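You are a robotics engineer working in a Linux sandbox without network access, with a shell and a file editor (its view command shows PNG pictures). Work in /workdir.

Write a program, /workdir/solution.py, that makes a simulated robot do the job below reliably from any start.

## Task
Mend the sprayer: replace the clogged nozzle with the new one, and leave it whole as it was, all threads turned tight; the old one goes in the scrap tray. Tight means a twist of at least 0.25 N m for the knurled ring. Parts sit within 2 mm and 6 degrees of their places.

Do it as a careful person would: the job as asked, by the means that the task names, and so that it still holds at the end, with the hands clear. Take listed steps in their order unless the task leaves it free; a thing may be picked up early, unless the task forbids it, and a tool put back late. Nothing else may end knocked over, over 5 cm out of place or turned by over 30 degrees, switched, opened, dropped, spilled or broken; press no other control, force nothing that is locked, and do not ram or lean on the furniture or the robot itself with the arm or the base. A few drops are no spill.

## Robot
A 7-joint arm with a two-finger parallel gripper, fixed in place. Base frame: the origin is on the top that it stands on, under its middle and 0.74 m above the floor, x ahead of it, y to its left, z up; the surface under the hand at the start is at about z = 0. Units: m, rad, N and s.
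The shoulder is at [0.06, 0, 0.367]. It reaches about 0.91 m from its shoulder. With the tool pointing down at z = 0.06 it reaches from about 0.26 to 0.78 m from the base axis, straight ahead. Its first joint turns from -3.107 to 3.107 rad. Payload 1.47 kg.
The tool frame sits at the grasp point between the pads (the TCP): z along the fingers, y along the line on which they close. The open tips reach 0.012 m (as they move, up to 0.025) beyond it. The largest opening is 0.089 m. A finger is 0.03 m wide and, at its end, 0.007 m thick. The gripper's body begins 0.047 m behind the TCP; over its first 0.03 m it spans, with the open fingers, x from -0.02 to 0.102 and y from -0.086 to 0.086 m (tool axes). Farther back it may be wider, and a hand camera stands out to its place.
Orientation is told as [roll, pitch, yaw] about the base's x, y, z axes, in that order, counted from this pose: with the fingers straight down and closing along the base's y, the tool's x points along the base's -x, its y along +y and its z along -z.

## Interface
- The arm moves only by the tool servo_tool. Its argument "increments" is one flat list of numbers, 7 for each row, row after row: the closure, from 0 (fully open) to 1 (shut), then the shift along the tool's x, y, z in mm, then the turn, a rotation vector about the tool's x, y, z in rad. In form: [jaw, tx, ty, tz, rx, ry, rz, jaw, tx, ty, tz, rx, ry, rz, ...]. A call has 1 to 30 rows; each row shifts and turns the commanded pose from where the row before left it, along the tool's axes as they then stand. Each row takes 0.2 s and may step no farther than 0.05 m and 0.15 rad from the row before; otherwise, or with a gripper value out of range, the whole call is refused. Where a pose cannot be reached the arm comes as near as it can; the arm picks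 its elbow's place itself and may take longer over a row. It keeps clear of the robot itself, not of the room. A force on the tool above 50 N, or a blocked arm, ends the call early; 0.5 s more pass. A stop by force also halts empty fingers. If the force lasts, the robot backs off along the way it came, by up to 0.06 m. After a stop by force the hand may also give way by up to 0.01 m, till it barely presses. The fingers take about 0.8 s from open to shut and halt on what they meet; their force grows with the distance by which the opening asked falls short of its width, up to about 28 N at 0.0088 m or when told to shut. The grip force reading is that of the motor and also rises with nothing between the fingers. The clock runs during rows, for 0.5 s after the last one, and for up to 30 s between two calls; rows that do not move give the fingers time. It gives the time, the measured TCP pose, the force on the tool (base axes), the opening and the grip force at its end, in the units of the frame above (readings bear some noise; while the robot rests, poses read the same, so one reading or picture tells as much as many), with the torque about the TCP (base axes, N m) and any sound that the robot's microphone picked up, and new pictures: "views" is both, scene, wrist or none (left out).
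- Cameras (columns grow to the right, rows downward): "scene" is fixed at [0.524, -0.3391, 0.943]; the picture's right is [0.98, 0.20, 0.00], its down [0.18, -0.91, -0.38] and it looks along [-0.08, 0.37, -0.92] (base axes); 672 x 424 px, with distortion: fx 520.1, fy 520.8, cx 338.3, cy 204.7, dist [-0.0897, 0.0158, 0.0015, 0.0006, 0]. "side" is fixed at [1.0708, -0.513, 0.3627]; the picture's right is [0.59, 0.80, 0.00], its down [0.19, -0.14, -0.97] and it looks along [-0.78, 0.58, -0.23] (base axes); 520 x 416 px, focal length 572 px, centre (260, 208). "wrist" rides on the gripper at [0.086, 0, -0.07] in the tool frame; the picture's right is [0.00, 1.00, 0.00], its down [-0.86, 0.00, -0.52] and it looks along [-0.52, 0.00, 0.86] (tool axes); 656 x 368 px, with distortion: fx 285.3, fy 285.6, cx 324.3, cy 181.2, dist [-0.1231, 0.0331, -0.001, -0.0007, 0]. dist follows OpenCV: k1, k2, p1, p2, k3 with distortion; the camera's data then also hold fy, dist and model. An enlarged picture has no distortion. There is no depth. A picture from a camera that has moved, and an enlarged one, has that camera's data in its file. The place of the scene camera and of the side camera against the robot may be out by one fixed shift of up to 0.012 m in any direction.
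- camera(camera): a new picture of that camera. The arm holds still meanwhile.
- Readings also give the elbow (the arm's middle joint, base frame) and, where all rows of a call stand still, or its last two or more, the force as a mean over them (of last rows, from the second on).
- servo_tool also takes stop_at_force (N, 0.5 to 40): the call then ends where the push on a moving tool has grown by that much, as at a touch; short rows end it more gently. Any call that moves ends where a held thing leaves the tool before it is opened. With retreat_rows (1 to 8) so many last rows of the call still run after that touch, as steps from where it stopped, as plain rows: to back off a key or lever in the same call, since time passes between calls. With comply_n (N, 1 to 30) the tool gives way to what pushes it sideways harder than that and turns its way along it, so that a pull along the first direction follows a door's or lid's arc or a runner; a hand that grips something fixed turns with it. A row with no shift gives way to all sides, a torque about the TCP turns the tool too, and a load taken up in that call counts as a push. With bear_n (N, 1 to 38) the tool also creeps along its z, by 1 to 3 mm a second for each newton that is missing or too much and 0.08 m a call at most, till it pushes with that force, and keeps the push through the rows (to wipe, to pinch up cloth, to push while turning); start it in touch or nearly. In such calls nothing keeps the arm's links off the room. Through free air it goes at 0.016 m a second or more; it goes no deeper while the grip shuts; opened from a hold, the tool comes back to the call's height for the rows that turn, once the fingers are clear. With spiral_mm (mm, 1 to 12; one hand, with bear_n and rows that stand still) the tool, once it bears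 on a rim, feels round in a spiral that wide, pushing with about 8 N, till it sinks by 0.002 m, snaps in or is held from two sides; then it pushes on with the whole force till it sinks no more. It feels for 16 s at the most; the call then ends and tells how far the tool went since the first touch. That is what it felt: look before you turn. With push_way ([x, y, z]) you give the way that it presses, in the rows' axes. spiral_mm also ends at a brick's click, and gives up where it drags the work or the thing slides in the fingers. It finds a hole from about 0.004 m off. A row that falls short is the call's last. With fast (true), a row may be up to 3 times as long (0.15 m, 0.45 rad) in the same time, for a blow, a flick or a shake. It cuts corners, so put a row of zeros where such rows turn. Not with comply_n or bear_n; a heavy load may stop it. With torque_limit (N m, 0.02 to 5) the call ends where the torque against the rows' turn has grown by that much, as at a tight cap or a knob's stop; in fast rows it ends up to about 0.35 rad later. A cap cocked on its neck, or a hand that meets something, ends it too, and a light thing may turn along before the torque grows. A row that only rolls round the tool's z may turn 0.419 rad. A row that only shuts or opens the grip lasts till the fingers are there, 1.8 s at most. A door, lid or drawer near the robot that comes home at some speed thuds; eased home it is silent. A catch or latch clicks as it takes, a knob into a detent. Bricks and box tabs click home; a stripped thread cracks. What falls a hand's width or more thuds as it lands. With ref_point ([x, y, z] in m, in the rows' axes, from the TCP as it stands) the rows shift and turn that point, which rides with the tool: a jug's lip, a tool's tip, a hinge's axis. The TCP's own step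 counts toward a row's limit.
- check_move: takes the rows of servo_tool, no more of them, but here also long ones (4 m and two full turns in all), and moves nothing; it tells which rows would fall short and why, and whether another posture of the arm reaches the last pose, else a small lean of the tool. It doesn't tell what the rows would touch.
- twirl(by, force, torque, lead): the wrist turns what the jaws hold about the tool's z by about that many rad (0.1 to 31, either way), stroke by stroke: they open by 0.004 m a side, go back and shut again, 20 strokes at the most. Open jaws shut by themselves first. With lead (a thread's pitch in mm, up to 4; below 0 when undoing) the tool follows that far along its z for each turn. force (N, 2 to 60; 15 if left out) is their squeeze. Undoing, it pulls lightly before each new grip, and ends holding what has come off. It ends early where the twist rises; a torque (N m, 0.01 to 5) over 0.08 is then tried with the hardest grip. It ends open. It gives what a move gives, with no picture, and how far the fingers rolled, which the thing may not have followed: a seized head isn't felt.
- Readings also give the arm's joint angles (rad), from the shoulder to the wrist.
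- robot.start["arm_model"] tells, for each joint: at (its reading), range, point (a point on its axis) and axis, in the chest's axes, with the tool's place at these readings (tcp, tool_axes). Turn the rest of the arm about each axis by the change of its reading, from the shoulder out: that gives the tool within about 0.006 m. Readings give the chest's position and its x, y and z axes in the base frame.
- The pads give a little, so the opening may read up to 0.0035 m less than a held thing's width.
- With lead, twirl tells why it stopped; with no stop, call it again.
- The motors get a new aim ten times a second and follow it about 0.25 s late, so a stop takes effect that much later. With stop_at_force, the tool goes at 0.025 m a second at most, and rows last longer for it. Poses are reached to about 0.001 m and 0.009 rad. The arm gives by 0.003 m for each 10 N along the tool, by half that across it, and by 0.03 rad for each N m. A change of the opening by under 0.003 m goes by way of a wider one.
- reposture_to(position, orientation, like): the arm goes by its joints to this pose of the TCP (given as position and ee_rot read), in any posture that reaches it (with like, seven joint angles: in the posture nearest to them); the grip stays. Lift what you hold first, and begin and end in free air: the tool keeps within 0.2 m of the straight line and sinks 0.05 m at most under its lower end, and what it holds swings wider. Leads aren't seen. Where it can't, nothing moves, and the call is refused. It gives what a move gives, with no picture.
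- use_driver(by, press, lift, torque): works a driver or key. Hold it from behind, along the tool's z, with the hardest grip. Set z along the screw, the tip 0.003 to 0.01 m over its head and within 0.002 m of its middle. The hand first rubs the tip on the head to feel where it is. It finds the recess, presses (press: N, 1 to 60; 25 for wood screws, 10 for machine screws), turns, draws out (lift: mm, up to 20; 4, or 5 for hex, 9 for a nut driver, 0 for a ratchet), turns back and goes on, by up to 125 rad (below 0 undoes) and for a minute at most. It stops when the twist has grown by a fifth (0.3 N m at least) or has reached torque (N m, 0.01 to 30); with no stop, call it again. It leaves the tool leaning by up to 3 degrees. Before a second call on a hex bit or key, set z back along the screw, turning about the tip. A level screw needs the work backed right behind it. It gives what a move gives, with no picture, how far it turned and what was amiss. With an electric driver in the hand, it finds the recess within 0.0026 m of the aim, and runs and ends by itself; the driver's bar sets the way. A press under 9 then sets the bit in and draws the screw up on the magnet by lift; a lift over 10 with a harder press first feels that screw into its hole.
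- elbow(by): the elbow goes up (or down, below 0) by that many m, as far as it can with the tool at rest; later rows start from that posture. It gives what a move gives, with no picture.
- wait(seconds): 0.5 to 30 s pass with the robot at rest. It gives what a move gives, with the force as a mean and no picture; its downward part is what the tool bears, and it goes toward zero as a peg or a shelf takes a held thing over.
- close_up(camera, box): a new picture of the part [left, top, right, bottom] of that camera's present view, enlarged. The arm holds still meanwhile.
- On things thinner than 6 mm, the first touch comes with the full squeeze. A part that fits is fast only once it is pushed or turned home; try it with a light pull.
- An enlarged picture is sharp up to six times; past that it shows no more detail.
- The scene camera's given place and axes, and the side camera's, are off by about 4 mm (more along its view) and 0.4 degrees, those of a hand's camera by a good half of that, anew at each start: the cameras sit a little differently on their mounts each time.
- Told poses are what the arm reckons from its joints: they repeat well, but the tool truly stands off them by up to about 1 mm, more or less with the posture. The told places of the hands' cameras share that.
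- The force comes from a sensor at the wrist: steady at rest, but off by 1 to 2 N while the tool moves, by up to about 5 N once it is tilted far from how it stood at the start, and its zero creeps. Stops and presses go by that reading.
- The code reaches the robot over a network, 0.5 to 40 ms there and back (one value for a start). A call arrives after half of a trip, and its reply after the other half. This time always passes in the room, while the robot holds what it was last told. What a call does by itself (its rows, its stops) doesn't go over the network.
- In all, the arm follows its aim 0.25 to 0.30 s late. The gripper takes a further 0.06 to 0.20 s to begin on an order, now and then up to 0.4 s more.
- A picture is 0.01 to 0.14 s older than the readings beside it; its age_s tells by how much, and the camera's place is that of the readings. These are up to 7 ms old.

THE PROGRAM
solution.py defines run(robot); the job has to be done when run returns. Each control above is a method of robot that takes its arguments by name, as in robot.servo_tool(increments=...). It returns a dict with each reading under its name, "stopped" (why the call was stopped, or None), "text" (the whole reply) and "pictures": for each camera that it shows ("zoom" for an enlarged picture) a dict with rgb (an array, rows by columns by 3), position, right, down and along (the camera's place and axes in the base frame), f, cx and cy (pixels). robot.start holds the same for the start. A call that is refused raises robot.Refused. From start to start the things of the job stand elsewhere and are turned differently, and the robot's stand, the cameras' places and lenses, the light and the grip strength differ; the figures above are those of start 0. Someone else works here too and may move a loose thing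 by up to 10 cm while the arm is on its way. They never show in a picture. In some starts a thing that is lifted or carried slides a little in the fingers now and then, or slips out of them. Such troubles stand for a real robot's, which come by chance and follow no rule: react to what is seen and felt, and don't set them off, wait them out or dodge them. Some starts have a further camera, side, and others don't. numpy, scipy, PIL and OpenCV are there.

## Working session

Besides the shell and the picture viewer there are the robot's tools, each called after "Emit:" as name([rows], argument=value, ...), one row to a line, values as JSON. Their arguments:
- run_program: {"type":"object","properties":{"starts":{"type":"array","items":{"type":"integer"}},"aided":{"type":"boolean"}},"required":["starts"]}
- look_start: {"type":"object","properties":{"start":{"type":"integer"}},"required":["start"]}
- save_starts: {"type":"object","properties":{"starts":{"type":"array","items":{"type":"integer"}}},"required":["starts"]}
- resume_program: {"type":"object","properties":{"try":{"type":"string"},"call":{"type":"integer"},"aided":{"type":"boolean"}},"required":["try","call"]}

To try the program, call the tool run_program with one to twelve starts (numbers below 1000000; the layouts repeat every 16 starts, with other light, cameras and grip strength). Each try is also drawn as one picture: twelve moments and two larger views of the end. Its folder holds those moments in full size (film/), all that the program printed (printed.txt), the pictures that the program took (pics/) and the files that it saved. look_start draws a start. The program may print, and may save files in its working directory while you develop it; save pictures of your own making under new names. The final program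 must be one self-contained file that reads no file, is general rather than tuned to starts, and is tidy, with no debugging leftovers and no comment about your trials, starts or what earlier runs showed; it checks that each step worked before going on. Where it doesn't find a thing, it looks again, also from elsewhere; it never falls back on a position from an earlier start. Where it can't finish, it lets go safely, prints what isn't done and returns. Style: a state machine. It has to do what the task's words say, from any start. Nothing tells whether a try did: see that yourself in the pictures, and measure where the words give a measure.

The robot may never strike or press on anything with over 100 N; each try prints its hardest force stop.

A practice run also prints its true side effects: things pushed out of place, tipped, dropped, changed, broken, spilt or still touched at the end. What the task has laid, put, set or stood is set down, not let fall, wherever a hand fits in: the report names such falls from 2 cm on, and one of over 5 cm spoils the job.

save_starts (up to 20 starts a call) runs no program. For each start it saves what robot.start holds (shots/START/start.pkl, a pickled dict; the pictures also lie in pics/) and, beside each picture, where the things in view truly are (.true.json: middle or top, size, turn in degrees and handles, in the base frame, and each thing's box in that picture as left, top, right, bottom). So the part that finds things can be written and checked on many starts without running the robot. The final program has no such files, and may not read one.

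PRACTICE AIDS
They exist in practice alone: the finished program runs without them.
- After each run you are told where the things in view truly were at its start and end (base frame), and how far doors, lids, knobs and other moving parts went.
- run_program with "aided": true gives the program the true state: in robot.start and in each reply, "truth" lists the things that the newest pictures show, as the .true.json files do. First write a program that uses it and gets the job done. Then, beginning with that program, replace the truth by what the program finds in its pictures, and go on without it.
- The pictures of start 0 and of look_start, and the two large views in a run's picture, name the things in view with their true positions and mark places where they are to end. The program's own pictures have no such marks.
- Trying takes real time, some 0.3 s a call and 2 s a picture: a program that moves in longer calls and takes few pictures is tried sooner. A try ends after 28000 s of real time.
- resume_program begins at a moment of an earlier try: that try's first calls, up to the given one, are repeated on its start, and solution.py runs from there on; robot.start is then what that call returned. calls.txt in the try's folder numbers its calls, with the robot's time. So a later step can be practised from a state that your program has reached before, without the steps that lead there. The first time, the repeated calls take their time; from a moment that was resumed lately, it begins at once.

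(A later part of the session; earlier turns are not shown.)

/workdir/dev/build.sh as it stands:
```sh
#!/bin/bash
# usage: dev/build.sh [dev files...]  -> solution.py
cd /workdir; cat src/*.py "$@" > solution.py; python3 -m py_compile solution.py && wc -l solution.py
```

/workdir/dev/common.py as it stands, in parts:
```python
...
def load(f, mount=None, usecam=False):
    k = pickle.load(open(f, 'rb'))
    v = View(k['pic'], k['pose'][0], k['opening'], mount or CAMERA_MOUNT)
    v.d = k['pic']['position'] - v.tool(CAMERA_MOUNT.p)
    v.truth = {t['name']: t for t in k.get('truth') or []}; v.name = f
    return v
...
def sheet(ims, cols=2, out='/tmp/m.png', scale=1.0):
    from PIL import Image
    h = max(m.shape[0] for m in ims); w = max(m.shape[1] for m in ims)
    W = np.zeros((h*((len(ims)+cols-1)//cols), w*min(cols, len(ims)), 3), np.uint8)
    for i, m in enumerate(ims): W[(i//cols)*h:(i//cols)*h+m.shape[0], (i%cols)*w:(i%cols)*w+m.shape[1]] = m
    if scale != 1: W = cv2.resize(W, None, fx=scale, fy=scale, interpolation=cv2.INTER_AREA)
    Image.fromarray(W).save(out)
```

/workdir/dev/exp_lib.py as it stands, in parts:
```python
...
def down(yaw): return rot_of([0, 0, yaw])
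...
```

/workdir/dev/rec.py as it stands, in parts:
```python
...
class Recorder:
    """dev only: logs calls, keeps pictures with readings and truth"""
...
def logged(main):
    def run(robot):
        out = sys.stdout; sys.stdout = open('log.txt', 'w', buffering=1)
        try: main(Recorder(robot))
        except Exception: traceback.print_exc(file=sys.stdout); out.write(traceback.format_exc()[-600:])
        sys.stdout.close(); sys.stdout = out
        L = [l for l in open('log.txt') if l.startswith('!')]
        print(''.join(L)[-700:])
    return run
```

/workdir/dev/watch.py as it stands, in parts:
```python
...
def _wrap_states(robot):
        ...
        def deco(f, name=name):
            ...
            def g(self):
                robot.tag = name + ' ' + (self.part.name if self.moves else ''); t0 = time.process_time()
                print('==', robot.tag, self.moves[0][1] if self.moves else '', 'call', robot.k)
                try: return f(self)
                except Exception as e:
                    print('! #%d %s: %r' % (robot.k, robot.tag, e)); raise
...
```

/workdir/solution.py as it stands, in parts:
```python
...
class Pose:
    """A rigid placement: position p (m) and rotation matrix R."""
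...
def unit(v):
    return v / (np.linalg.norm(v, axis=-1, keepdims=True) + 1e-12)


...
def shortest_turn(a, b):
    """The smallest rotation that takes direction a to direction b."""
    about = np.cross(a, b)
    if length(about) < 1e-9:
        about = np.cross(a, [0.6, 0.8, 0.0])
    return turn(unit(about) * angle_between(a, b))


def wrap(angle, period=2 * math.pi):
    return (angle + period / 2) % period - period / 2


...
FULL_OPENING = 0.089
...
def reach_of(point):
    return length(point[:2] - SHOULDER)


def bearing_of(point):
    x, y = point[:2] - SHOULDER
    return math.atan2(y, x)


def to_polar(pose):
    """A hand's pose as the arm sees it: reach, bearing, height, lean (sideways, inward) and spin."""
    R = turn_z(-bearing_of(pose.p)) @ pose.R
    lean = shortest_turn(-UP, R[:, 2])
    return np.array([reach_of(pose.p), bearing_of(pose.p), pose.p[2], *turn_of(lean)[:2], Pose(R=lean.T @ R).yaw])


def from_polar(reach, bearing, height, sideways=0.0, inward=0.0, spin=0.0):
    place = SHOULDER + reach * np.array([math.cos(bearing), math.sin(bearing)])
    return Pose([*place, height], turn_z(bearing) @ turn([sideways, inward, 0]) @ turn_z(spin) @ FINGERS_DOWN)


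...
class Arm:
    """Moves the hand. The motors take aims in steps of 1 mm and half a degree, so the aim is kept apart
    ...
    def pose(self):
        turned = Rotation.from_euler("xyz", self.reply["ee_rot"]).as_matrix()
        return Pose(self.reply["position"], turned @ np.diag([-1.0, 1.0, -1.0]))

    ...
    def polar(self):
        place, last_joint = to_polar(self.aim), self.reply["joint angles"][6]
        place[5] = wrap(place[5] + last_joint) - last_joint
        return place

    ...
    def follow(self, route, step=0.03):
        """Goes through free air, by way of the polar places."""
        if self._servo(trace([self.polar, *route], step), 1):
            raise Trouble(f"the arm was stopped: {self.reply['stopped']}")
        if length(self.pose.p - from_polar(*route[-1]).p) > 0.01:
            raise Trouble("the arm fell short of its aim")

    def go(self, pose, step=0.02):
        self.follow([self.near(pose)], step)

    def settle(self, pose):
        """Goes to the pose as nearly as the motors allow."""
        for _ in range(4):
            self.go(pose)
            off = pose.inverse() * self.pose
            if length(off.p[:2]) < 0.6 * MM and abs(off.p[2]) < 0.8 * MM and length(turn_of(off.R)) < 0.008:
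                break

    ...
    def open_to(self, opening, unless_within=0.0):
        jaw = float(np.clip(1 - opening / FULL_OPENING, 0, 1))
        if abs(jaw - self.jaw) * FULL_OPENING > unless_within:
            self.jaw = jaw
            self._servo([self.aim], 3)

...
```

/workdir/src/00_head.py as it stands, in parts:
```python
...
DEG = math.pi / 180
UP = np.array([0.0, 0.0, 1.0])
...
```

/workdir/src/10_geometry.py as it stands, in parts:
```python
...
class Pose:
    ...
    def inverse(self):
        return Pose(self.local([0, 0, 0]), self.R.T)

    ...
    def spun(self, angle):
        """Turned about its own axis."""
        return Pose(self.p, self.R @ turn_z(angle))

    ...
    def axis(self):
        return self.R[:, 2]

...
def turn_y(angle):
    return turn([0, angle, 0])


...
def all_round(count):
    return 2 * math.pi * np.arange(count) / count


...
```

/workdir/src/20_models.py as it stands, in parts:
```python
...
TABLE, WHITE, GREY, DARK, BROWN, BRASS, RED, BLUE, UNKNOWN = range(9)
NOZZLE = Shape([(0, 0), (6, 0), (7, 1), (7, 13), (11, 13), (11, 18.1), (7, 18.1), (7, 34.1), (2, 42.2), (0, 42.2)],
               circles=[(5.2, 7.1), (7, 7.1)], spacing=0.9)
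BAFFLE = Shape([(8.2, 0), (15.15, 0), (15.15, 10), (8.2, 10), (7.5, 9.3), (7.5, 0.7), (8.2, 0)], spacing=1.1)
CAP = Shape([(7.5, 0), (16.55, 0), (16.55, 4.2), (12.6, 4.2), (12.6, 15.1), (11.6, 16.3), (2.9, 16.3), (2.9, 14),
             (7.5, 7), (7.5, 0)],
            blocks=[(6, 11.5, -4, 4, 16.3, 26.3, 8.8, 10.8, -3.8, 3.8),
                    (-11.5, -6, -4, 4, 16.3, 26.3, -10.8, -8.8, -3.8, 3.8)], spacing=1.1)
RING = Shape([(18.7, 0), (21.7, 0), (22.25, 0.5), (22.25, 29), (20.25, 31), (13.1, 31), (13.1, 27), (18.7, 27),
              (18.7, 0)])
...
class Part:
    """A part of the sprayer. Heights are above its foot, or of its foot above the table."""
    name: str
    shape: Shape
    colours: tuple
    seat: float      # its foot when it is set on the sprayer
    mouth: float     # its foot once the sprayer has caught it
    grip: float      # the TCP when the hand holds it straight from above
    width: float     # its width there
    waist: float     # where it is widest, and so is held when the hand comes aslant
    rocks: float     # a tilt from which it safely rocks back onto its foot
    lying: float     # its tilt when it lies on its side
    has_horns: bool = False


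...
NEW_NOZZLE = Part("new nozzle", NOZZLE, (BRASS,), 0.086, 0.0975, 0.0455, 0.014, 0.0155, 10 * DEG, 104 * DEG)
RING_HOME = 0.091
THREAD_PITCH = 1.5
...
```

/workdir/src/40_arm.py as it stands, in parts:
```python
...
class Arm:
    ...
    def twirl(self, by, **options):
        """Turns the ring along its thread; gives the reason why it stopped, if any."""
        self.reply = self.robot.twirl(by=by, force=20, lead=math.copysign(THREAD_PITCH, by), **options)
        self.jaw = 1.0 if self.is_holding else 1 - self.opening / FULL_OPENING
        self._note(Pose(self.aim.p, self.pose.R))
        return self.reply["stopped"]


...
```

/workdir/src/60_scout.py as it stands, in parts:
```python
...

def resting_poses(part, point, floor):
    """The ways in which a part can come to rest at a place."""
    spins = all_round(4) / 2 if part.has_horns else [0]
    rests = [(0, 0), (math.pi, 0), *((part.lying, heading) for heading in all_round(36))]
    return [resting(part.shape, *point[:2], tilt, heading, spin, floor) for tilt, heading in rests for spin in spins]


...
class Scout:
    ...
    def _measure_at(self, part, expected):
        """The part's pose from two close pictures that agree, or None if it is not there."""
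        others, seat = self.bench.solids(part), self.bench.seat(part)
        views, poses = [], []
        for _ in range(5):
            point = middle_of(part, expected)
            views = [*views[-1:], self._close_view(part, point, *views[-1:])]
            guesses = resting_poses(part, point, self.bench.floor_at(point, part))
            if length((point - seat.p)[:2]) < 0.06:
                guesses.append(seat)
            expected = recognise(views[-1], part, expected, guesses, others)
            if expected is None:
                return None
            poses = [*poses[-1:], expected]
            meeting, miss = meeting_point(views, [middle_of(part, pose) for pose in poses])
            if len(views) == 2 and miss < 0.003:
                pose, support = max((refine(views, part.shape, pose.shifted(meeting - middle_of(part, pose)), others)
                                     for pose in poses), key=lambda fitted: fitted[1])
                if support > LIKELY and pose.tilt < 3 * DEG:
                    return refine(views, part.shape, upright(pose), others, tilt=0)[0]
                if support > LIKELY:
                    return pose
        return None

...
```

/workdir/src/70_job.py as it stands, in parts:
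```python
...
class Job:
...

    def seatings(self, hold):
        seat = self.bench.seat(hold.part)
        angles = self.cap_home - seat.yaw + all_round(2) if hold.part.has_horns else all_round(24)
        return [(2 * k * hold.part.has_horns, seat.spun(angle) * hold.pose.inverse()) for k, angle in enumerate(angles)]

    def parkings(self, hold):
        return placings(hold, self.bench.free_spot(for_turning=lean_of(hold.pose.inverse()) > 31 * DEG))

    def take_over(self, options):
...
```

```bash
cd /workdir; cat dev/common.py dev/mont.py | head -70; ls pics | head -50
```

```text
import glob, pickle, sys, os
import numpy as np
np.set_printoptions(precision=2, suppress=True, linewidth=200)
for _f in sorted(glob.glob('/workdir/src/*.py')):
    exec(compile(open(_f).read(), _f, 'exec'))
def load(f, mount=None, usecam=False):
    k = pickle.load(open(f, 'rb'))
    v = View(k['pic'], k['pose'][0], k['opening'], mount or CAMERA_MOUNT)
    v.d = k['pic']['position'] - v.tool(CAMERA_MOUNT.p)
    v.truth = {t['name']: t for t in k.get('truth') or []}; v.name = f
    return v
def draw(view, model, up=2, others=(), gamma=0.8):
    im = cv2.resize((255*(view.rgb/255)**gamma).astype(np.uint8), None, fx=up, fy=up, interpolation=cv2.INTER_CUBIC)
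    for k, (shape, pose) in enumerate(model):
        _, px, _ = view.outline(shape, pose, [*model[:k], *model[k+1:], *others])
        for u in px:
            cv2.circle(im, tuple(int(x) for x in np.round((u + 0.5) * up - 0.5)), 1, (0, 255, 255), -1)
    return im
def sheet(ims, cols=2, out='/tmp/m.png', scale=1.0):
    from PIL import Image
    h = max(m.shape[0] for m in ims); w = max(m.shape[1] for m in ims)
    W = np.zeros((h*((len(ims)+cols-1)//cols), w*min(cols, len(ims)), 3), np.uint8)
    for i, m in enumerate(ims): W[(i//cols)*h:(i//cols)*h+m.shape[0], (i%cols)*w:(i%cols)*w+m.shape[1]] = m
    if scale != 1: W = cv2.resize(W, None, fx=scale, fy=scale, interpolation=cv2.INTER_AREA)
    Image.fromarray(W).save(out)
import sys
from PIL import Image, ImageDraw
def mont(files, out, cols=3, scale=1.0):
    ims=[Image.open(f).convert('RGB') for f in files]
    ims=[m.resize((int(m.width*scale),int(m.height*scale)),Image.LANCZOS) for m in ims]
    w=max(m.width for m in ims); h=max(m.height for m in ims)
    W=Image.new('RGB',(w*min(cols,len(ims)),h*((len(ims)+cols-1)//cols)))
    for i,m in enumerate(ims):
        W.paste(m,((i%cols)*w,(i//cols)*h)); ImageDraw.Draw(W).text(((i%cols)*w+3,(i//cols)*h+3),files[i].split('/')[-1],fill=(255,255,0))
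    W.save(out)
if __name__=='__main__':
    mont(sys.argv[3:], '/tmp/m.png', int(sys.argv[1]), float(sys.argv[2]))
```

```bash
cd /workdir; cat > /tmp/a.py <<'E'
import sys; sys.path.insert(0,'dev')
from common import *
ims=[]
for n in (25,26,29,30):
    v=load('runs/019_start6/v%03d.pkl'%n); h,w=v.rgb.shape[:2]
    ims.append((255*(v.rgb/255)**0.8).astype(np.uint8))
print([m.shape for m in ims]); sheet(ims,2)
E
python3 /tmp/a.py; ls runs/002_start0/pics runs/003_start0/pics | head -40
```

```text
[(373, 656, 3), (373, 656, 3), (373, 656, 3), (373, 656, 3)]
runs/002_start0/pics:
000_scene.json
000_scene.png
000_side.json
000_side.png
000_wrist.json
000_wrist.png
001_zoom.json
001_zoom.png
002_zoom.json
002_zoom.png
003_zoom.json
003_zoom.png
004_zoom.json
004_zoom.png
005_zoom.json
005_zoom.png
006_zoom.json
006_zoom.png
007_zoom.json
007_zoom.png
008_zoom.json
008_zoom.png
009_zoom.json
009_zoom.png

runs/003_start0/pics:
000_scene.json
000_scene.png
000_side.json
000_side.png
000_wrist.json
000_wrist.png
002_wrist.json
002_wrist.png
005_wrist.json
005_wrist.png
006_zoom.json
006_zoom.png
008_wrist.json
```

View /tmp/m.png

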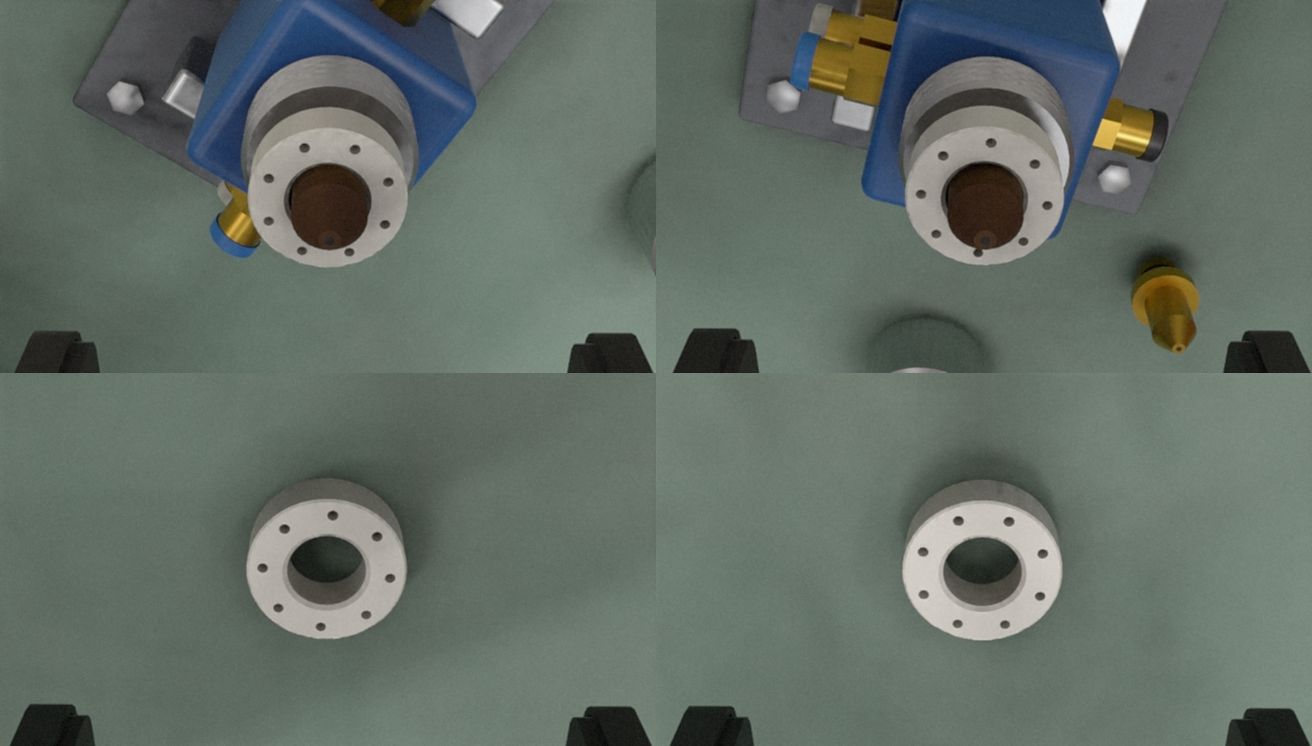

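```bash
cd /workdir; sed -n 112,140p runs/019_start6/log.txt | cut -c1-170; tail -22 runs/019_start6/log.txt | cut -c1-170 | grep -E '==|servo'; cat > dev/e12.py <<'E'

@logged
def run(robot):
    arm = Arm(robot); arm.jaw = 1 - arm.opening / FULL_OPENING
    S = np.array([0.325, 0.075, 0.0])
    arm.open_to(0.06)
    P = lambda z, spin=0: to_polar(from_polar(reach_of(S), bearing_of(S), z, spin=spin))
    arm.follow([np.r_[arm.polar[:2], 0.3, arm.polar[3:]], P(0.3), P(0.2)])
    def yaw():
        r = robot.camera(camera='wrist')
        return [(t['name'], t.get('yaw')) for t in r['truth'] if t['name'] in ('knurled ring', 'air cap')]
    print('! before', yaw())
    arm.settle(from_polar(*P(0.1255))); arm.open_to(0)
    for sign, name in ((1, 'tighten'), (-1, 'undo')):
        out = []
        for k in range(9):
            arm.reply = robot.servo_tool(increments=[1, 0, 0, 0, 0, 0, sign * 0.009] + [1, 0, 0, 0, 0, 0, 0] * 2)
            out.append((round(math.degrees(arm.reply['ee_rot'][2]), 1), arm.reply['wrist_torque'][2]))
            if abs(arm.reply['wrist_torque'][2]) > 0.3: break
        print('!', name, out, yaw())
        for k in range(len(out)):
            arm.reply = robot.servo_tool(increments=[1, 0, 0, 0, 0, 0, -sign * 0.009] + [1, 0, 0, 0, 0, 0, 0] * 2)
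        print('! back', round(math.degrees(arm.reply['ee_rot'][2]), 1), arm.reply['wrist_torque'][2], yaw())
E
cat src/*.py dev/rec.py dev/e12.py > solution.py
```

```text
      #89 pic v025 look baffle ring
   recognise baffle ring sup 0.83 col 0.73 tilt 1 0.0s
      #91 servo11  t265 p[0.3255, 0.0759, 0.1937] r[-0.002, 0.0, -1.307] F[-0.2, -0.4, 0.0] T-0.01 op 0.0596/0.0 j7 -1.61   
      #92 pic v026 look baffle ring
   recognise baffle ring sup 0.84 col 0.72 tilt 1 0.0s
   measured baffle ring [324.7  75.2 103.8] tilt 0.0 yaw 179.9 err [-0.3  0.2 -0.2] true 10.0 0
== grip baffle ring set aside call 92
      #94 servo3  t267 p[0.3255, 0.0759, 0.1938] r[-0.002, 0.0, -1.307] F[-0.3, -0.1, -0.1] T0.0 op 0.0424/0.1 j7 -1.61   
      #95 servo3  t268 p[0.3252, 0.0751, 0.1908] r[-0.002, 0.0, -1.307] F[-0.1, 0.1, -0.1] T0.0 op 0.0424/0.1 j7 -1.61   
      #96 servo17 {'stop_at_force': 6} t272 p[0.3249, 0.0753, 0.1304] r[-0.003, 0.0, -1.307] F[-0.3, -0.3, 0.1] T0.0 op 0.0424/0.0 j7 -1.59   
      #97 servo2  t273 p[0.3249, 0.0753, 0.1303] r[-0.002, 0.0, -1.307] F[-0.2, -0.2, 0.0] T0.0 op 0.0424/0.1 j7 -1.59   
      #98 pic v027 grip baffle ring
   recognise baffle ring sup 0.74 col 0.67 tilt 1 0.0s
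   in hand: expected [-0.  -0.1 21.5] seen off [-0.1  0.  -0.4] [-0.   0.7 -0. ] true off [-0.3  0.2 -0.2]
      #99 servo3  t275 p[0.3246, 0.0753, 0.1303] r[0.004, -0.004, -1.314] F[0.0, -0.1, 0.4] T-0.01 op 0.0296/27.8 j7 -1.58   
== lift baffle ring set aside call 99
      #100 servo16 {'stop_at_force': 12} t279 p[0.3249, 0.075, 0.1898] r[0.004, -0.004, -1.314] F[-0.1, -0.1, -0.2] T0.0 op 0.0296/27.9 j7 -1.59   
== carry baffle ring set aside call 100
      #102 servo14  t282 p[0.2994, -0.1606, 0.0868] r[-0.002, 0.0, -2.159] F[-0.1, -0.4, -0.2] T0.0 op 0.0296/27.7 j7 -1.64   
      #103 pic v028 carry baffle ring
   recognise baffle ring sup 0.61 col 0.72 tilt 1 0.0s
   in hand: expected [-0.   0.  21.5] seen off [-0.6 -0.  -0. ] [-1.2 -0.4  0. ] true off [ 0.3 -0.6 -0.7]
== put_down baffle ring set aside call 103
      #104 servo14 {'stop_at_force': 5} t286 p[0.3, -0.1602, 0.0386] r[-0.002, 0.002, -2.159] F[0.0, -0.2, -0.1] T0.01 op 0.0296/28.1 j7 -1.80   
      #105 servo18 {'stop_at_force': 2.5} t289 p[0.3003, -0.1602, 0.0262] r[-0.002, 0.002, -2.159] F[0.1, -0.2, -0.1] T-0.01 op 0.0296/27.8 j7 -1.80  stopped in row 13: t
      #106 servo3  t291 p[0.3002, -0.1601, 0.0262] r[-0.002, 0.002, -2.159] F[0.0, -0.3, -0.1] T0.0 op 0.0428/0.1 j7 -1.80   
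      #107 servo4  t292 p[0.2999, -0.1601, 0.0861] r[-0.002, 0.002, -2.159] F[0.1, 0.0, -0.2] T-0.01 op 0.0428/0.2 j7 -1.65   
== look baffle ring set aside call 107
      #109 servo3  t293 p[0.3002, -0.16, 0.0897] r[-0.002, 0.001, -2.168] F[-0.2, -0.1, -0.2] T-0.01 op 0.0428/0.0 j7 -1.62   
      #283 servo11  t619 p[0.3252, 0.0752, 0.2115] r[0.002, 0.0, 2.791] F[0.2, 0.4, -0.3] T0.01 op 0.0596/0.1 j7 0.48   
== check_scrap   call 284
      #285 servo17  t623 p[0.6049, 0.0357, 0.1998] r[0.0, -0.003, -1.881] F[0.1, 0.6, -0.2] T0.03 op 0.0596/0.1 j7 -1.13   
      #286 servo3  t625 p[0.6049, 0.0357, 0.1998] r[0.0, -0.003, -1.873] F[0.0, 0.6, -0.4] T0.02 op 0.0888/0.0 j7 -1.14   
      #289 servo3  t627 p[0.6049, 0.0357, 0.1998] r[0.0, -0.004, -1.881] F[0.1, 0.5, -0.2] T0.02 op 0.0596/0.1 j7 -1.13   
      #290 servo5  t628 p[0.606, 0.035, 0.1101] r[0.0, 0.0, -1.831] F[0.2, 0.4, -0.3] T0.01 op 0.0596/0.1 j7 -1.15   
      #293 servo11  t631 p[0.6055, 0.0353, 0.1109] r[-0.004, 0.001, -3.075] F[0.1, 0.6, -0.3] T0.01 op 0.0596/0.1 j7 -0.06   
== finish   call 294
      #295 servo9  t634 p[0.605, 0.035, 0.2609] r[-0.004, 0.001, -3.074] F[0.2, 0.4, 0.0] T0.0 op 0.0596/0.1 j7 -0.03   
```

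Emit:
resume_program(try="019_start6", call=295, aided=true)

```text
start 6: the program ran to its end; ended at 670 s after 31 calls; force stops 0; side effects: gun ring is still touched; picture: runs/020_start6/film.png
truly, at the start (base frame, m): new nozzle middle [0.407, 0.001, 0.021], turned 89.0 degrees; air cap middle [0.325, 0.075, 0.127], turned 0.0 degrees; knurled ring middle [0.325, 0.075, 0.106], turned 0.0 degrees; scrap tray top [0.605, 0.035, 0.004], turned 0.0 degrees
truly, at the end (base frame, m): new nozzle middle [0.325, 0.075, 0.107], turned 89.0 degrees; air cap middle [0.325, 0.075, 0.127], turned 1.0 degrees; knurled ring middle [0.325, 0.075, 0.106], turned -123.0 degrees; clogged nozzle middle [0.605, 0.035, 0.025], turned 119.0 degrees; scrap tray top [0.605, 0.035, 0.004], turned 0.0 degrees; nozzle block middle [0.47, 0.13, 0.009], turned 0.0 degrees; leaflet middle [0.427, 0.315, 0.133], turned -3.0 degrees; scrap tray middle [0.605, 0.035, 0.014], turned 0.0 degrees
! before [('air cap', 1.0), ('knurled ring', -123.0)]
! tighten [(-164.4, 0.11), (-164.9, 0.36)] [('air cap', 1.0), ('knurled ring', -123.0)]
! back -164.5 0.0 [('air cap', 1.0), ('knurled ring', -123.0)]
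! undo [(-164.1, -0.23), (-163.6, -0.14), (-163.2, -0.11), (-162.3, -0.15), (-161.8, -0.12), (-161.3, -0.11), (-160.9, -0.09), (-160.4, -0.07), (-159.6, 0.11)] [('air cap', 1.0), ('knurled ring', -123.0)]
! back -163.7 0.36 [('air cap', 1.0), ('knurled ring', -123.0)]
```

```bash
cd /workdir; python3 - <<'E'
s=open('dev/e12.py').read()
s=s[:s.index("    for sign, name")]+'''    y0 = arm.reply['ee_rot'][2]
    def step(a, n=1):
        arm.reply = robot.servo_tool(increments=[1, 0, 0, 0, 0, 0, a] * n + [1, 0, 0, 0, 0, 0, 0] * 2)
        return round(-math.degrees(wrap(arm.reply['ee_rot'][2] - y0)), 1), arm.reply['wrist_torque'][2]
    print('! undo', [step(-0.035) for k in range(8)])
    out = []
    for k in range(45):
        out.append(step(0.0175))
        if out[-1][1] > 0.75: break
    print('! tighten', ' '.join('%s:%s' % o for o in out), yaw())
'''
open('dev/e13.py','w').write(s)
E
cat src/*.py dev/rec.py dev/e13.py > solution.py
```

```text
(no output)
```

Emit:
resume_program(try="019_start6", call=295, aided=true)

```text
start 6: the program ran to its end; ended at 708 s after 59 calls; force stops 0; side effects: gun ring is still touched; picture: runs/021_start6/film.png
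truly, at the start (base frame, m): new nozzle middle [0.407, 0.001, 0.021], turned 89.0 degrees; air cap middle [0.325, 0.075, 0.127], turned 0.0 degrees; knurled ring middle [0.325, 0.075, 0.106], turned 0.0 degrees; scrap tray top [0.605, 0.035, 0.004], turned 0.0 degrees
truly, at the end (base frame, m): air cap middle [0.325, 0.075, 0.127], turned 0.0 degrees; knurled ring middle [0.325, 0.075, 0.106], turned -125.0 degrees; clogged nozzle middle [0.605, 0.035, 0.025], turned 119.0 degrees; scrap tray top [0.605, 0.035, 0.004], turned 0.0 degrees; nozzle block middle [0.47, 0.13, 0.009], turned 0.0 degrees; leaflet middle [0.427, 0.315, 0.133], turned -3.0 degrees; scrap tray middle [0.605, 0.035, 0.014], turned 0.0 degrees
! before [('air cap', 1.0), ('knurled ring', -123.0)]
! undo [(-1.7, -0.09), (-3.8, -0.04), (-6.0, -0.14), (-7.5, -0.18), (-9.0, -0.55), (-11.1, -0.5), (-13.1, -0.41), (-15.3, -0.21)]
! tighten -15.2:0.15 -14.4:0.11 -13.2:-0.06 -12.3:0.01 -11.3:0.07 -10.2:0.05 -9.4:0.08 -8.7:0.38 -7.6:0.38 -6.9:0.58 -6.3:0.5 -4.4:0.22 -3.7:0.49 -2.8:0.41 -1.8:0.26 -0.7:0.4 0.3:0.33 1.4:0.39 2.5:0.34 3.4:0.29 4.6:0.13 5.4:0.34 6.7:0.17 7.6:0.25 8.5:0.12 9.7:0.2 10.6:0.2 11.8:0.13 12.7:0.12 13.9:0.06 14.7:0.14 15.3:0.28 16.3:0.38 17.0:0.54 18.4:0.37 19.3:0.48 20.1:0.31 21.1:0.5 22.2:0.36 23.2:0.42 24.2:0.37 25.3:0.4 26.3:0.38 27.7:0.1 28.3:0.18 [('air cap', 0.0), ('knurled ring', -125.0)]
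```

```bash
cd /workdir/runs; for r in 018_start* 019_start*; do echo -n "$r grip $(grep -m1 -oE 'op 0.04[0-9]+/[1-9][0-9.]+' $r/log.txt): "; grep 'twirl' $r/log.txt | sed -E "s/.*'by': (-?[0-9.]+).* j7 -?[0-9.]+ (-?[0-9.]+) ?(.{0,12}).*/[\1 \2 \3]/" | tr '\n' ' '; echo; done
```

```text
018_start1 grip op 0.0448/27.6: [-31 -15.725  ] [-31 -12.566 it has come ] [31 19.024  ] [31 2.967 the twist at] 
018_start11 grip op 0.0444/27.9: [-31 -16.424  ] [-31 -10.472 it has come ] [31 18.675  ] [31 3.822 the twist at] 
018_start13 grip op 0.0444/27.4: [-31 -15.725  ] [-31 -9.425 it has come ] [31 18.5  ] [31 4.014 the twist at] 
018_start3 grip op 0.0447/28.1: [-31 -15.551  ] [-31 -12.566  ] [-31 -7.348 it has come ] [31 17.977  ] [31 4.573 the twist at] 
018_start5 grip op 0.0444/27.6: [-31 -15.376  ] [-31 -12.741 it has come ] [31 16.755  ] [31 5.847 the twist at] 
018_start9 grip op 0.0445/27.7: [-31 -15.551  ] [-31 -9.425 it has come ] [31 18.675  ] [31 3.805 the twist at] 
019_start12 grip op 0.0448/26.5: [-31 -16.249  ] [-31 -9.425 it has come ] [31 19.024  ] [31 3.543 the twist at] 
019_start14 grip op 0.0447/28.0: [-31 -15.376  ] [-31 -9.425 it has come ] [31 18.326  ] [31 4.032 the twist at] [-1.5 -1.501  ] [31 0.0 the twist at] [-1.5 -1.501  ] [31 1.431 the twist at] [-1.5 -1.501  ] [31 1.431 the twist at] 
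019_start16 grip op 0.0444/27.6: [-31 -16.424  ] [-31 -10.472 it has come ] [31 20.42  ] [31 2.077 the twist at] 
019_start20 grip op 0.0444/27.6: [-31 -15.725  ] [-31 -10.123 it has come ] [31 18.151  ] [31 4.416 the twist at] 
019_start26 grip op 0.0444/27.0: [-31 -16.424  ] [-31 -15.708 it has come ] [31 8.029  ] [31 14.504 the twist at] 
019_start6 grip op 0.0448/27.5: [-31 -15.551  ] [-31 -12.741 it has come ] [31 16.406  ] [31 5.847 the twist at] 
019_start7 grip op 0.0444/27.3: [-31 -15.551  ] [-31 -12.566 it has come ] [31 18.151  ] [31 4.433 the twist at] 
019_start8 grip op 0.0448/26.7: [-31 -13.107  ] [-31 -13.998  ] [-31 -6.807 it has come ] [31 19.897  ] [31 2.182 the twist at] 
```

```bash
cd /workdir; python3 - <<'E'
p='src/40_arm.py'; s=open(p).read()
s=s.replace('''        """Turns the ring along its thread; gives the reason why it stopped, if any."""
        self.reply = self.robot.twirl(by=by, force=20, lead=math.copysign(THREAD_PITCH, by), **options)
''','''        """Turns the ring along its thread, undoing with the hardest grip; gives the reason why it stopped, if any."""
        squeeze, lead = (60, -THREAD_PITCH) if by < 0 else (20, THREAD_PITCH)
        self.reply = self.robot.twirl(by=by, force=squeeze, lead=lead, **options)
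''')
open(p,'w').write(s)
E
ls runs/019_start*/pics/000_side.png; cat runs/019_start7/pics/000_side.json | head -c 400; echo; grep -n '== carry baffle' runs/019_start*/log.txt | head -20
```

```text
runs/019_start12/pics/000_side.png
runs/019_start14/pics/000_side.png
runs/019_start16/pics/000_side.png
runs/019_start20/pics/000_side.png
runs/019_start26/pics/000_side.png
runs/019_start6/pics/000_side.png
runs/019_start7/pics/000_side.png
runs/019_start8/pics/000_side.png
{"position": [1.1294, -0.3766, 0.4239], "right": [0.5035, 0.864, 0.0], "down": [0.2547, -0.1484, -0.9556], "along": [-0.8256, 0.4811, -0.2947], "f": 571.5, "cx": 260.0, "cy": 208.0, "age_s": 0.123}
runs/019_start12/log.txt:132:== carry baffle ring set aside call 103
runs/019_start12/log.txt:249:== carry baffle ring fitted call 190
runs/019_start14/log.txt:129:== carry baffle ring set aside call 100
runs/019_start14/log.txt:250:== carry baffle ring fitted call 191
runs/019_start16/log.txt:129:== carry baffle ring set aside call 100
runs/019_start16/log.txt:276:== carry baffle ring fitted call 210
runs/019_start20/log.txt:139:== carry baffle ring set aside call 105
runs/019_start20/log.txt:258:== carry baffle ring fitted call 194
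runs/019_start26/log.txt:131:== carry baffle ring set aside call 102
runs/019_start26/log.txt:250:== carry baffle ring fitted call 191
runs/019_start6/log.txt:129:== carry baffle ring set aside call 100
runs/019_start6/log.txt:247:== carry baffle ring fitted call 188
runs/019_start7/log.txt:132:== carry baffle ring set aside call 103
runs/019_start7/log.txt:249:== carry baffle ring fitted call 190
runs/019_start8/log.txt:130:== carry baffle ring set aside call 101
runs/019_start8/log.txt:247:== carry baffle ring fitted call 188
```

```bash
cd /workdir; cat > dev/e14.py <<'E'

from PIL import Image
@logged
def run(robot):
    arm = Arm(robot); arm.jaw = 1.0
    arm.follow([np.r_[arm.polar[:2], 0.3, arm.polar[3:]], np.array([0.6, -0.25, 0.33, 0, -1.1, 0])])
    p = robot.camera(camera='side')['pictures']['side']
    q = arm.pose([0, 0, 0.022]) - p['position']
    u = np.array([q @ p['right'], q @ p['down']]) / (q @ p['along']) * p['f'] + [p['cx'], p['cy']]
    z = robot.close_up(camera='side', box=[int(u[0] - 45), int(u[1] - 36), int(u[0] + 45), int(u[1] + 36)])['pictures']['zoom']
    Image.fromarray(z['rgb']).save('under.png')
E
cat src/*.py dev/rec.py dev/e14.py > solution.py
```

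```text
(no output)
```

Emit:
resume_program(try="019_start6", call=100, aided=true)

```text
start 6: the program ran to its end; ended at 284 s after 3 calls; force stops 0; side effects: gun baffle is still touched; picture: runs/022_start6/film.png
truly, at the start (base frame, m): new nozzle middle [0.407, 0.001, 0.021], turned 89.0 degrees; air cap middle [0.325, 0.075, 0.127], turned 0.0 degrees; knurled ring middle [0.325, 0.075, 0.106], turned 0.0 degrees; scrap tray top [0.605, 0.035, 0.004], turned 0.0 degrees
truly, at the end (base frame, m): new nozzle middle [0.407, 0.001, 0.021], turned 89.0 degrees; baffle ring middle [0.66, -0.153, 0.319], turned -107.0 degrees; air cap middle [0.439, -0.1, 0.013], turned -15.0 degrees; knurled ring middle [0.339, -0.06, 0.016], turned 60.0 degrees; clogged nozzle middle [0.325, 0.075, 0.107], turned 0.0 degrees; scrap tray top [0.605, 0.035, 0.004], turned 0.0 degrees; scrap tray middle [0.605, 0.035, 0.014], turned 0.0 degrees
```

View /workdir/runs/022_start6/under.png

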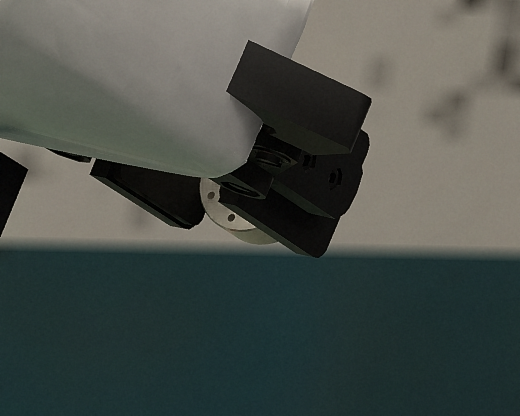

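```bash
cd /workdir; cat runs/019_start6/pics/000_side.json; echo; cat runs/022_start6/log.txt | cut -c1-200; python3 - <<'E'
s=open('dev/e14.py').read()
s=s.replace("np.array([0.6, -0.25, 0.33, 0, -1.1, 0])])","np.array([0.5, -0.25, 0.33, 0, 0, 0])])\n    d = unit(robot.camera(camera='side')['pictures']['side']['position'] - arm.pose.p); d[2] = -0.35; d = unit(d)\n    arm.go(Pose(arm.pose.p, shortest_turn(arm.pose.axis, d) @ arm.pose.R))")
open('dev/e14.py','w').write(s)
E
cat src/*.py dev/rec.py dev/e14.py > solution.py
```

```text
{"position": [-0.1151, -0.4646, 0.4905], "right": [0.6392, -0.7691, 0.0], "down": [-0.2644, -0.2197, -0.9391], "along": [0.7222, 0.6002, -0.3438], "f": 571.5, "cx": 260.0, "cy": 208.0, "age_s": 0.076}
      #1 servo23  t284 p[0.6419, -0.1482, 0.3293] r[-0.003, 1.096, 2.892] F[-0.1, 0.1, -0.5] T0.04 op 0.0296/28.4 j7 0.28   
      #2 pic v000 
      #3 pic v001 
```

Emit:
resume_program(try="019_start6", call=100, aided=true)

```text
start 6: the program ran to its end; ended at 286 s after 5 calls; force stops 0; side effects: gun baffle is still touched; picture: runs/023_start6/film.png
truly, at the start (base frame, m): new nozzle middle [0.407, 0.001, 0.021], turned 89.0 degrees; air cap middle [0.325, 0.075, 0.127], turned 0.0 degrees; knurled ring middle [0.325, 0.075, 0.106], turned 0.0 degrees; scrap tray top [0.605, 0.035, 0.004], turned 0.0 degrees
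truly, at the end (base frame, m): new nozzle middle [0.407, 0.001, 0.021], turned 89.0 degrees; baffle ring middle [0.526, -0.133, 0.32], turned -85.0 degrees; air cap middle [0.439, -0.1, 0.013], turned -15.0 degrees; knurled ring middle [0.339, -0.06, 0.016], turned 60.0 degrees; clogged nozzle middle [0.325, 0.075, 0.107], turned 0.0 degrees; scrap tray top [0.605, 0.035, 0.004], turned 0.0 degrees; scrap tray middle [0.605, 0.035, 0.014], turned 0.0 degrees; nozzle block middle [0.47, 0.13, 0.009], turned 0.0 degrees
```

View /workdir/runs/023_start6/under.png

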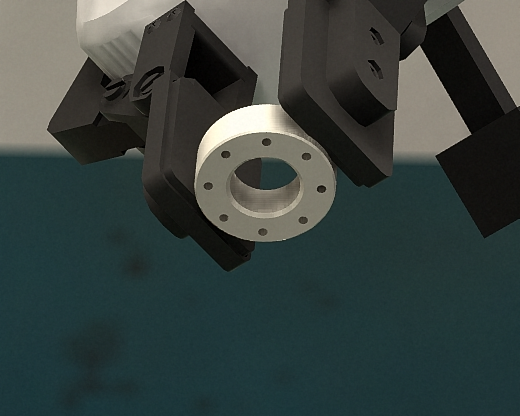

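```bash
cd /workdir/runs; grep -H -B2 "slipped out" 01[2-9]_start*/log.txt | grep -E 'servo|^.*!' | cut -c1-260; echo; grep -h "^! #" 01[489]_start*/log.txt | sed -E 's/! #[0-9]+ //' | sort | uniq -c | sort -rn | head -30
```

```text
014_start10/log.txt-      #105 servo14 {'stop_at_force': 5} t273 p[0.4609, 0.0003, 0.0567] r[0.002, -0.001, -3.14] F[-0.5, 0.1, -0.6] T0.0 op 0.0/20.3 j7 0.73  stopped in row 10: the held thing left the tool; the commanded pose is now the measured one 
014_start10/log.txt:! #105 put_down baffle ring: Trouble('the part slipped out of the fingers')

     19 recover new nozzle: Trouble('the arm fell short of its aim')
     15 look new nozzle: Trouble('the hand cannot get there')
     10 carry new nozzle: Trouble('there is no room on the table')
      3 not seen between fingers
      3 carry knurled ring: Trouble('the knurled ring has slid in the fingers')
      1 put_down baffle ring: Trouble('the part slipped out of the fingers')
      1 grip new nozzle: Trouble('the new nozzle has moved')
      1 grip knurled ring: Trouble('the knurled ring has moved')
      1 grip air cap: Trouble('the air cap has moved')
      1 carry new nozzle: Trouble('the hand cannot get there')
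      1 carry baffle ring: Trouble('the baffle ring has slid in the fingers')
```

```bash
cd /workdir; python3 - <<'E'
p='src/20_models.py'; s=open(p).read()
old=s[s.index("    has_horns: bool = False\n"):s.index("RING_HOME =")]
new='''    turns: int = 24  # in how many turns about its axis it sits as it did
    has_horns: bool = False
    has_equal_faces: bool = False


KNURLED_RING = Part("knurled ring", RING, (WHITE, GREY), 0.097, 0.106, 0.0345, 0.0445, 0.016, 20 * DEG, 90 * DEG)
AIR_CAP = Part("air cap", CAP, (RED,), 0.114, 0.123, 0.031, 0.0252, 0.002, 24 * DEG, 108 * DEG,
               turns=2, has_horns=True)
BAFFLE_RING = Part("baffle ring", BAFFLE, (WHITE, GREY), 0.104, 0.123, 0.0267, 0.0303, 0.005, 24 * DEG, 90 * DEG,
                   turns=8, has_equal_faces=True)
OLD_NOZZLE = Part("clogged nozzle", NOZZLE, (BROWN,), 0.086, 0.0975, 0.0455, 0.014, 0.0155, 10 * DEG, 104 * DEG)
NEW_NOZZLE = Part("new nozzle", NOZZLE, (BRASS,), 0.086, 0.0975, 0.0455, 0.014, 0.0155, 10 * DEG, 104 * DEG)
'''
s=s.replace(old,new); open(p,'w').write(s)

p='src/70_job.py'; s=open(p).read()
old=s[s.index("    def seatings(self, hold):"):s.index("    def parkings")]
new='''    def seatings(self, hold):
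        """Ways to fit the held part, as (cost, hand); the cap had best not even change ends."""
        part, seat = hold.part, self.bench.seat(hold.part)
        if part.has_horns:
            seat = seat.spun(self.cap_home - seat.yaw)
        return [(angle * part.has_horns, seat.spun(angle) * hold.pose.inverse()) for angle in all_round(part.turns)]

'''
s=s.replace(old,new); open(p,'w').write(s)

p='src/60_scout.py'; s=open(p).read()
s=s.replace('''def resting_poses(part''','''def right_way_up(part, pose):
    """A part with equal faces never counts as upside down."""
    if part.has_equal_faces and pose.axis[2] < 0:
        return pose * Pose(2 * part.shape.middle[2] * UP, turn_y(math.pi))
    return pose


def resting_poses(part''')
s=s.replace('''            poses = [*poses[-1:], expected]
''','''            poses = [*poses[-1:], right_way_up(part, expected)]
''')
open(p,'w').write(s)
E
cat > dev/drop.py <<'E'

# dev only: lets go of parts at random moments, to practise the recoveries
DROP_P = float('0.45')
_servo0 = Recorder.__getattr__
def _getattr(s, name):
    call = _servo0(s, name)
    if name != 'servo_tool': return call
    if 'rng' not in s.__dict__:
        s.rng = np.random.default_rng(int(abs(sum(s.start['position']) + s.start['pictures']['scene']['position'].sum()) * 1e5) + DROP_SEED); s.seen = {}; s.drops = 0
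    def servo(**k):
        state = s.tag.split(' ')[0]; rows = np.reshape(k['increments'], (-1, 7))
        holding = s.last['opening'] > 0.005 and s.last['finger_force'] > 5 and rows[0, 0] == 1
        if holding and state in ('lift', 'carry', 'fit') and len(rows) > 3:
            key = (s.tag.split(' ', 1)[1], s.left)
            if key not in s.seen:
                s.seen[key] = s.rng.choice(['lift', 'carry', 'carry', 'fit']) if s.rng.random() < DROP_P else None
            if s.seen[key] == state:
                s.seen[key] = None; s.drops += 1
                n = int(s.rng.integers(len(rows) // 3, len(rows))) if state != 'fit' else 1
                o = 1 - (s.last['opening'] + 0.012) / 0.089
                k = dict(increments=np.ravel(rows[:n]).tolist()); r = call(**k)
                call(increments=[o, 0, 0, 0, 0, 0, 0] * 2); r = call(increments=[1, 0, 0, 0, 0, 0, 0] * 3)
                print('! #%d DROP %s at %s' % (s.k, s.tag, r['position'])); return r
        return call(**k)
    return servo
Recorder.__getattr__ = _getattr
DROP_SEED = 0
E
sed -i "s/t0 = time.process_time()\$/t0 = time.process_time(); robot.left = len(self.moves)/; " dev/watch.py; grep -n "robot.left" dev/watch.py; sed -i "s/print(''.join(L)\[-700:\])/print(''.join(l[:90].rstrip() + '\\\\n' for l in L if 'slipped out' not in l)[-900:])/" dev/rec.py; grep -n "join" dev/rec.py; dev/build.sh dev/rec.py dev/drop.py dev/watch.py
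```

```text
11:                robot.tag = name + ' ' + (self.part.name if self.moves else ''); t0 = time.process_time(); robot.left = len(self.moves)
23:                print('      #%d %s%s %s t%.0f p%s r%s F%s T%s op %s/%s j7 %.2f %s %s %s' % (s.k, name[:5], len(k.get('increments', [])) // 7 or '', o or '', r['time_s'], r['position'], r['ee_rot'], r['contact_force'], r['wrist_torque'][2], r['opening'], r['finger_force'], r['joint angles'][6], r.get('fingers rolled', ''), r['stopped'] or '', r.get('sound', '')))
33:        print(''.join(l[:90].rstrip() + '\n' for l in L if 'slipped out' not in l)[-900:])
1690 solution.py
```

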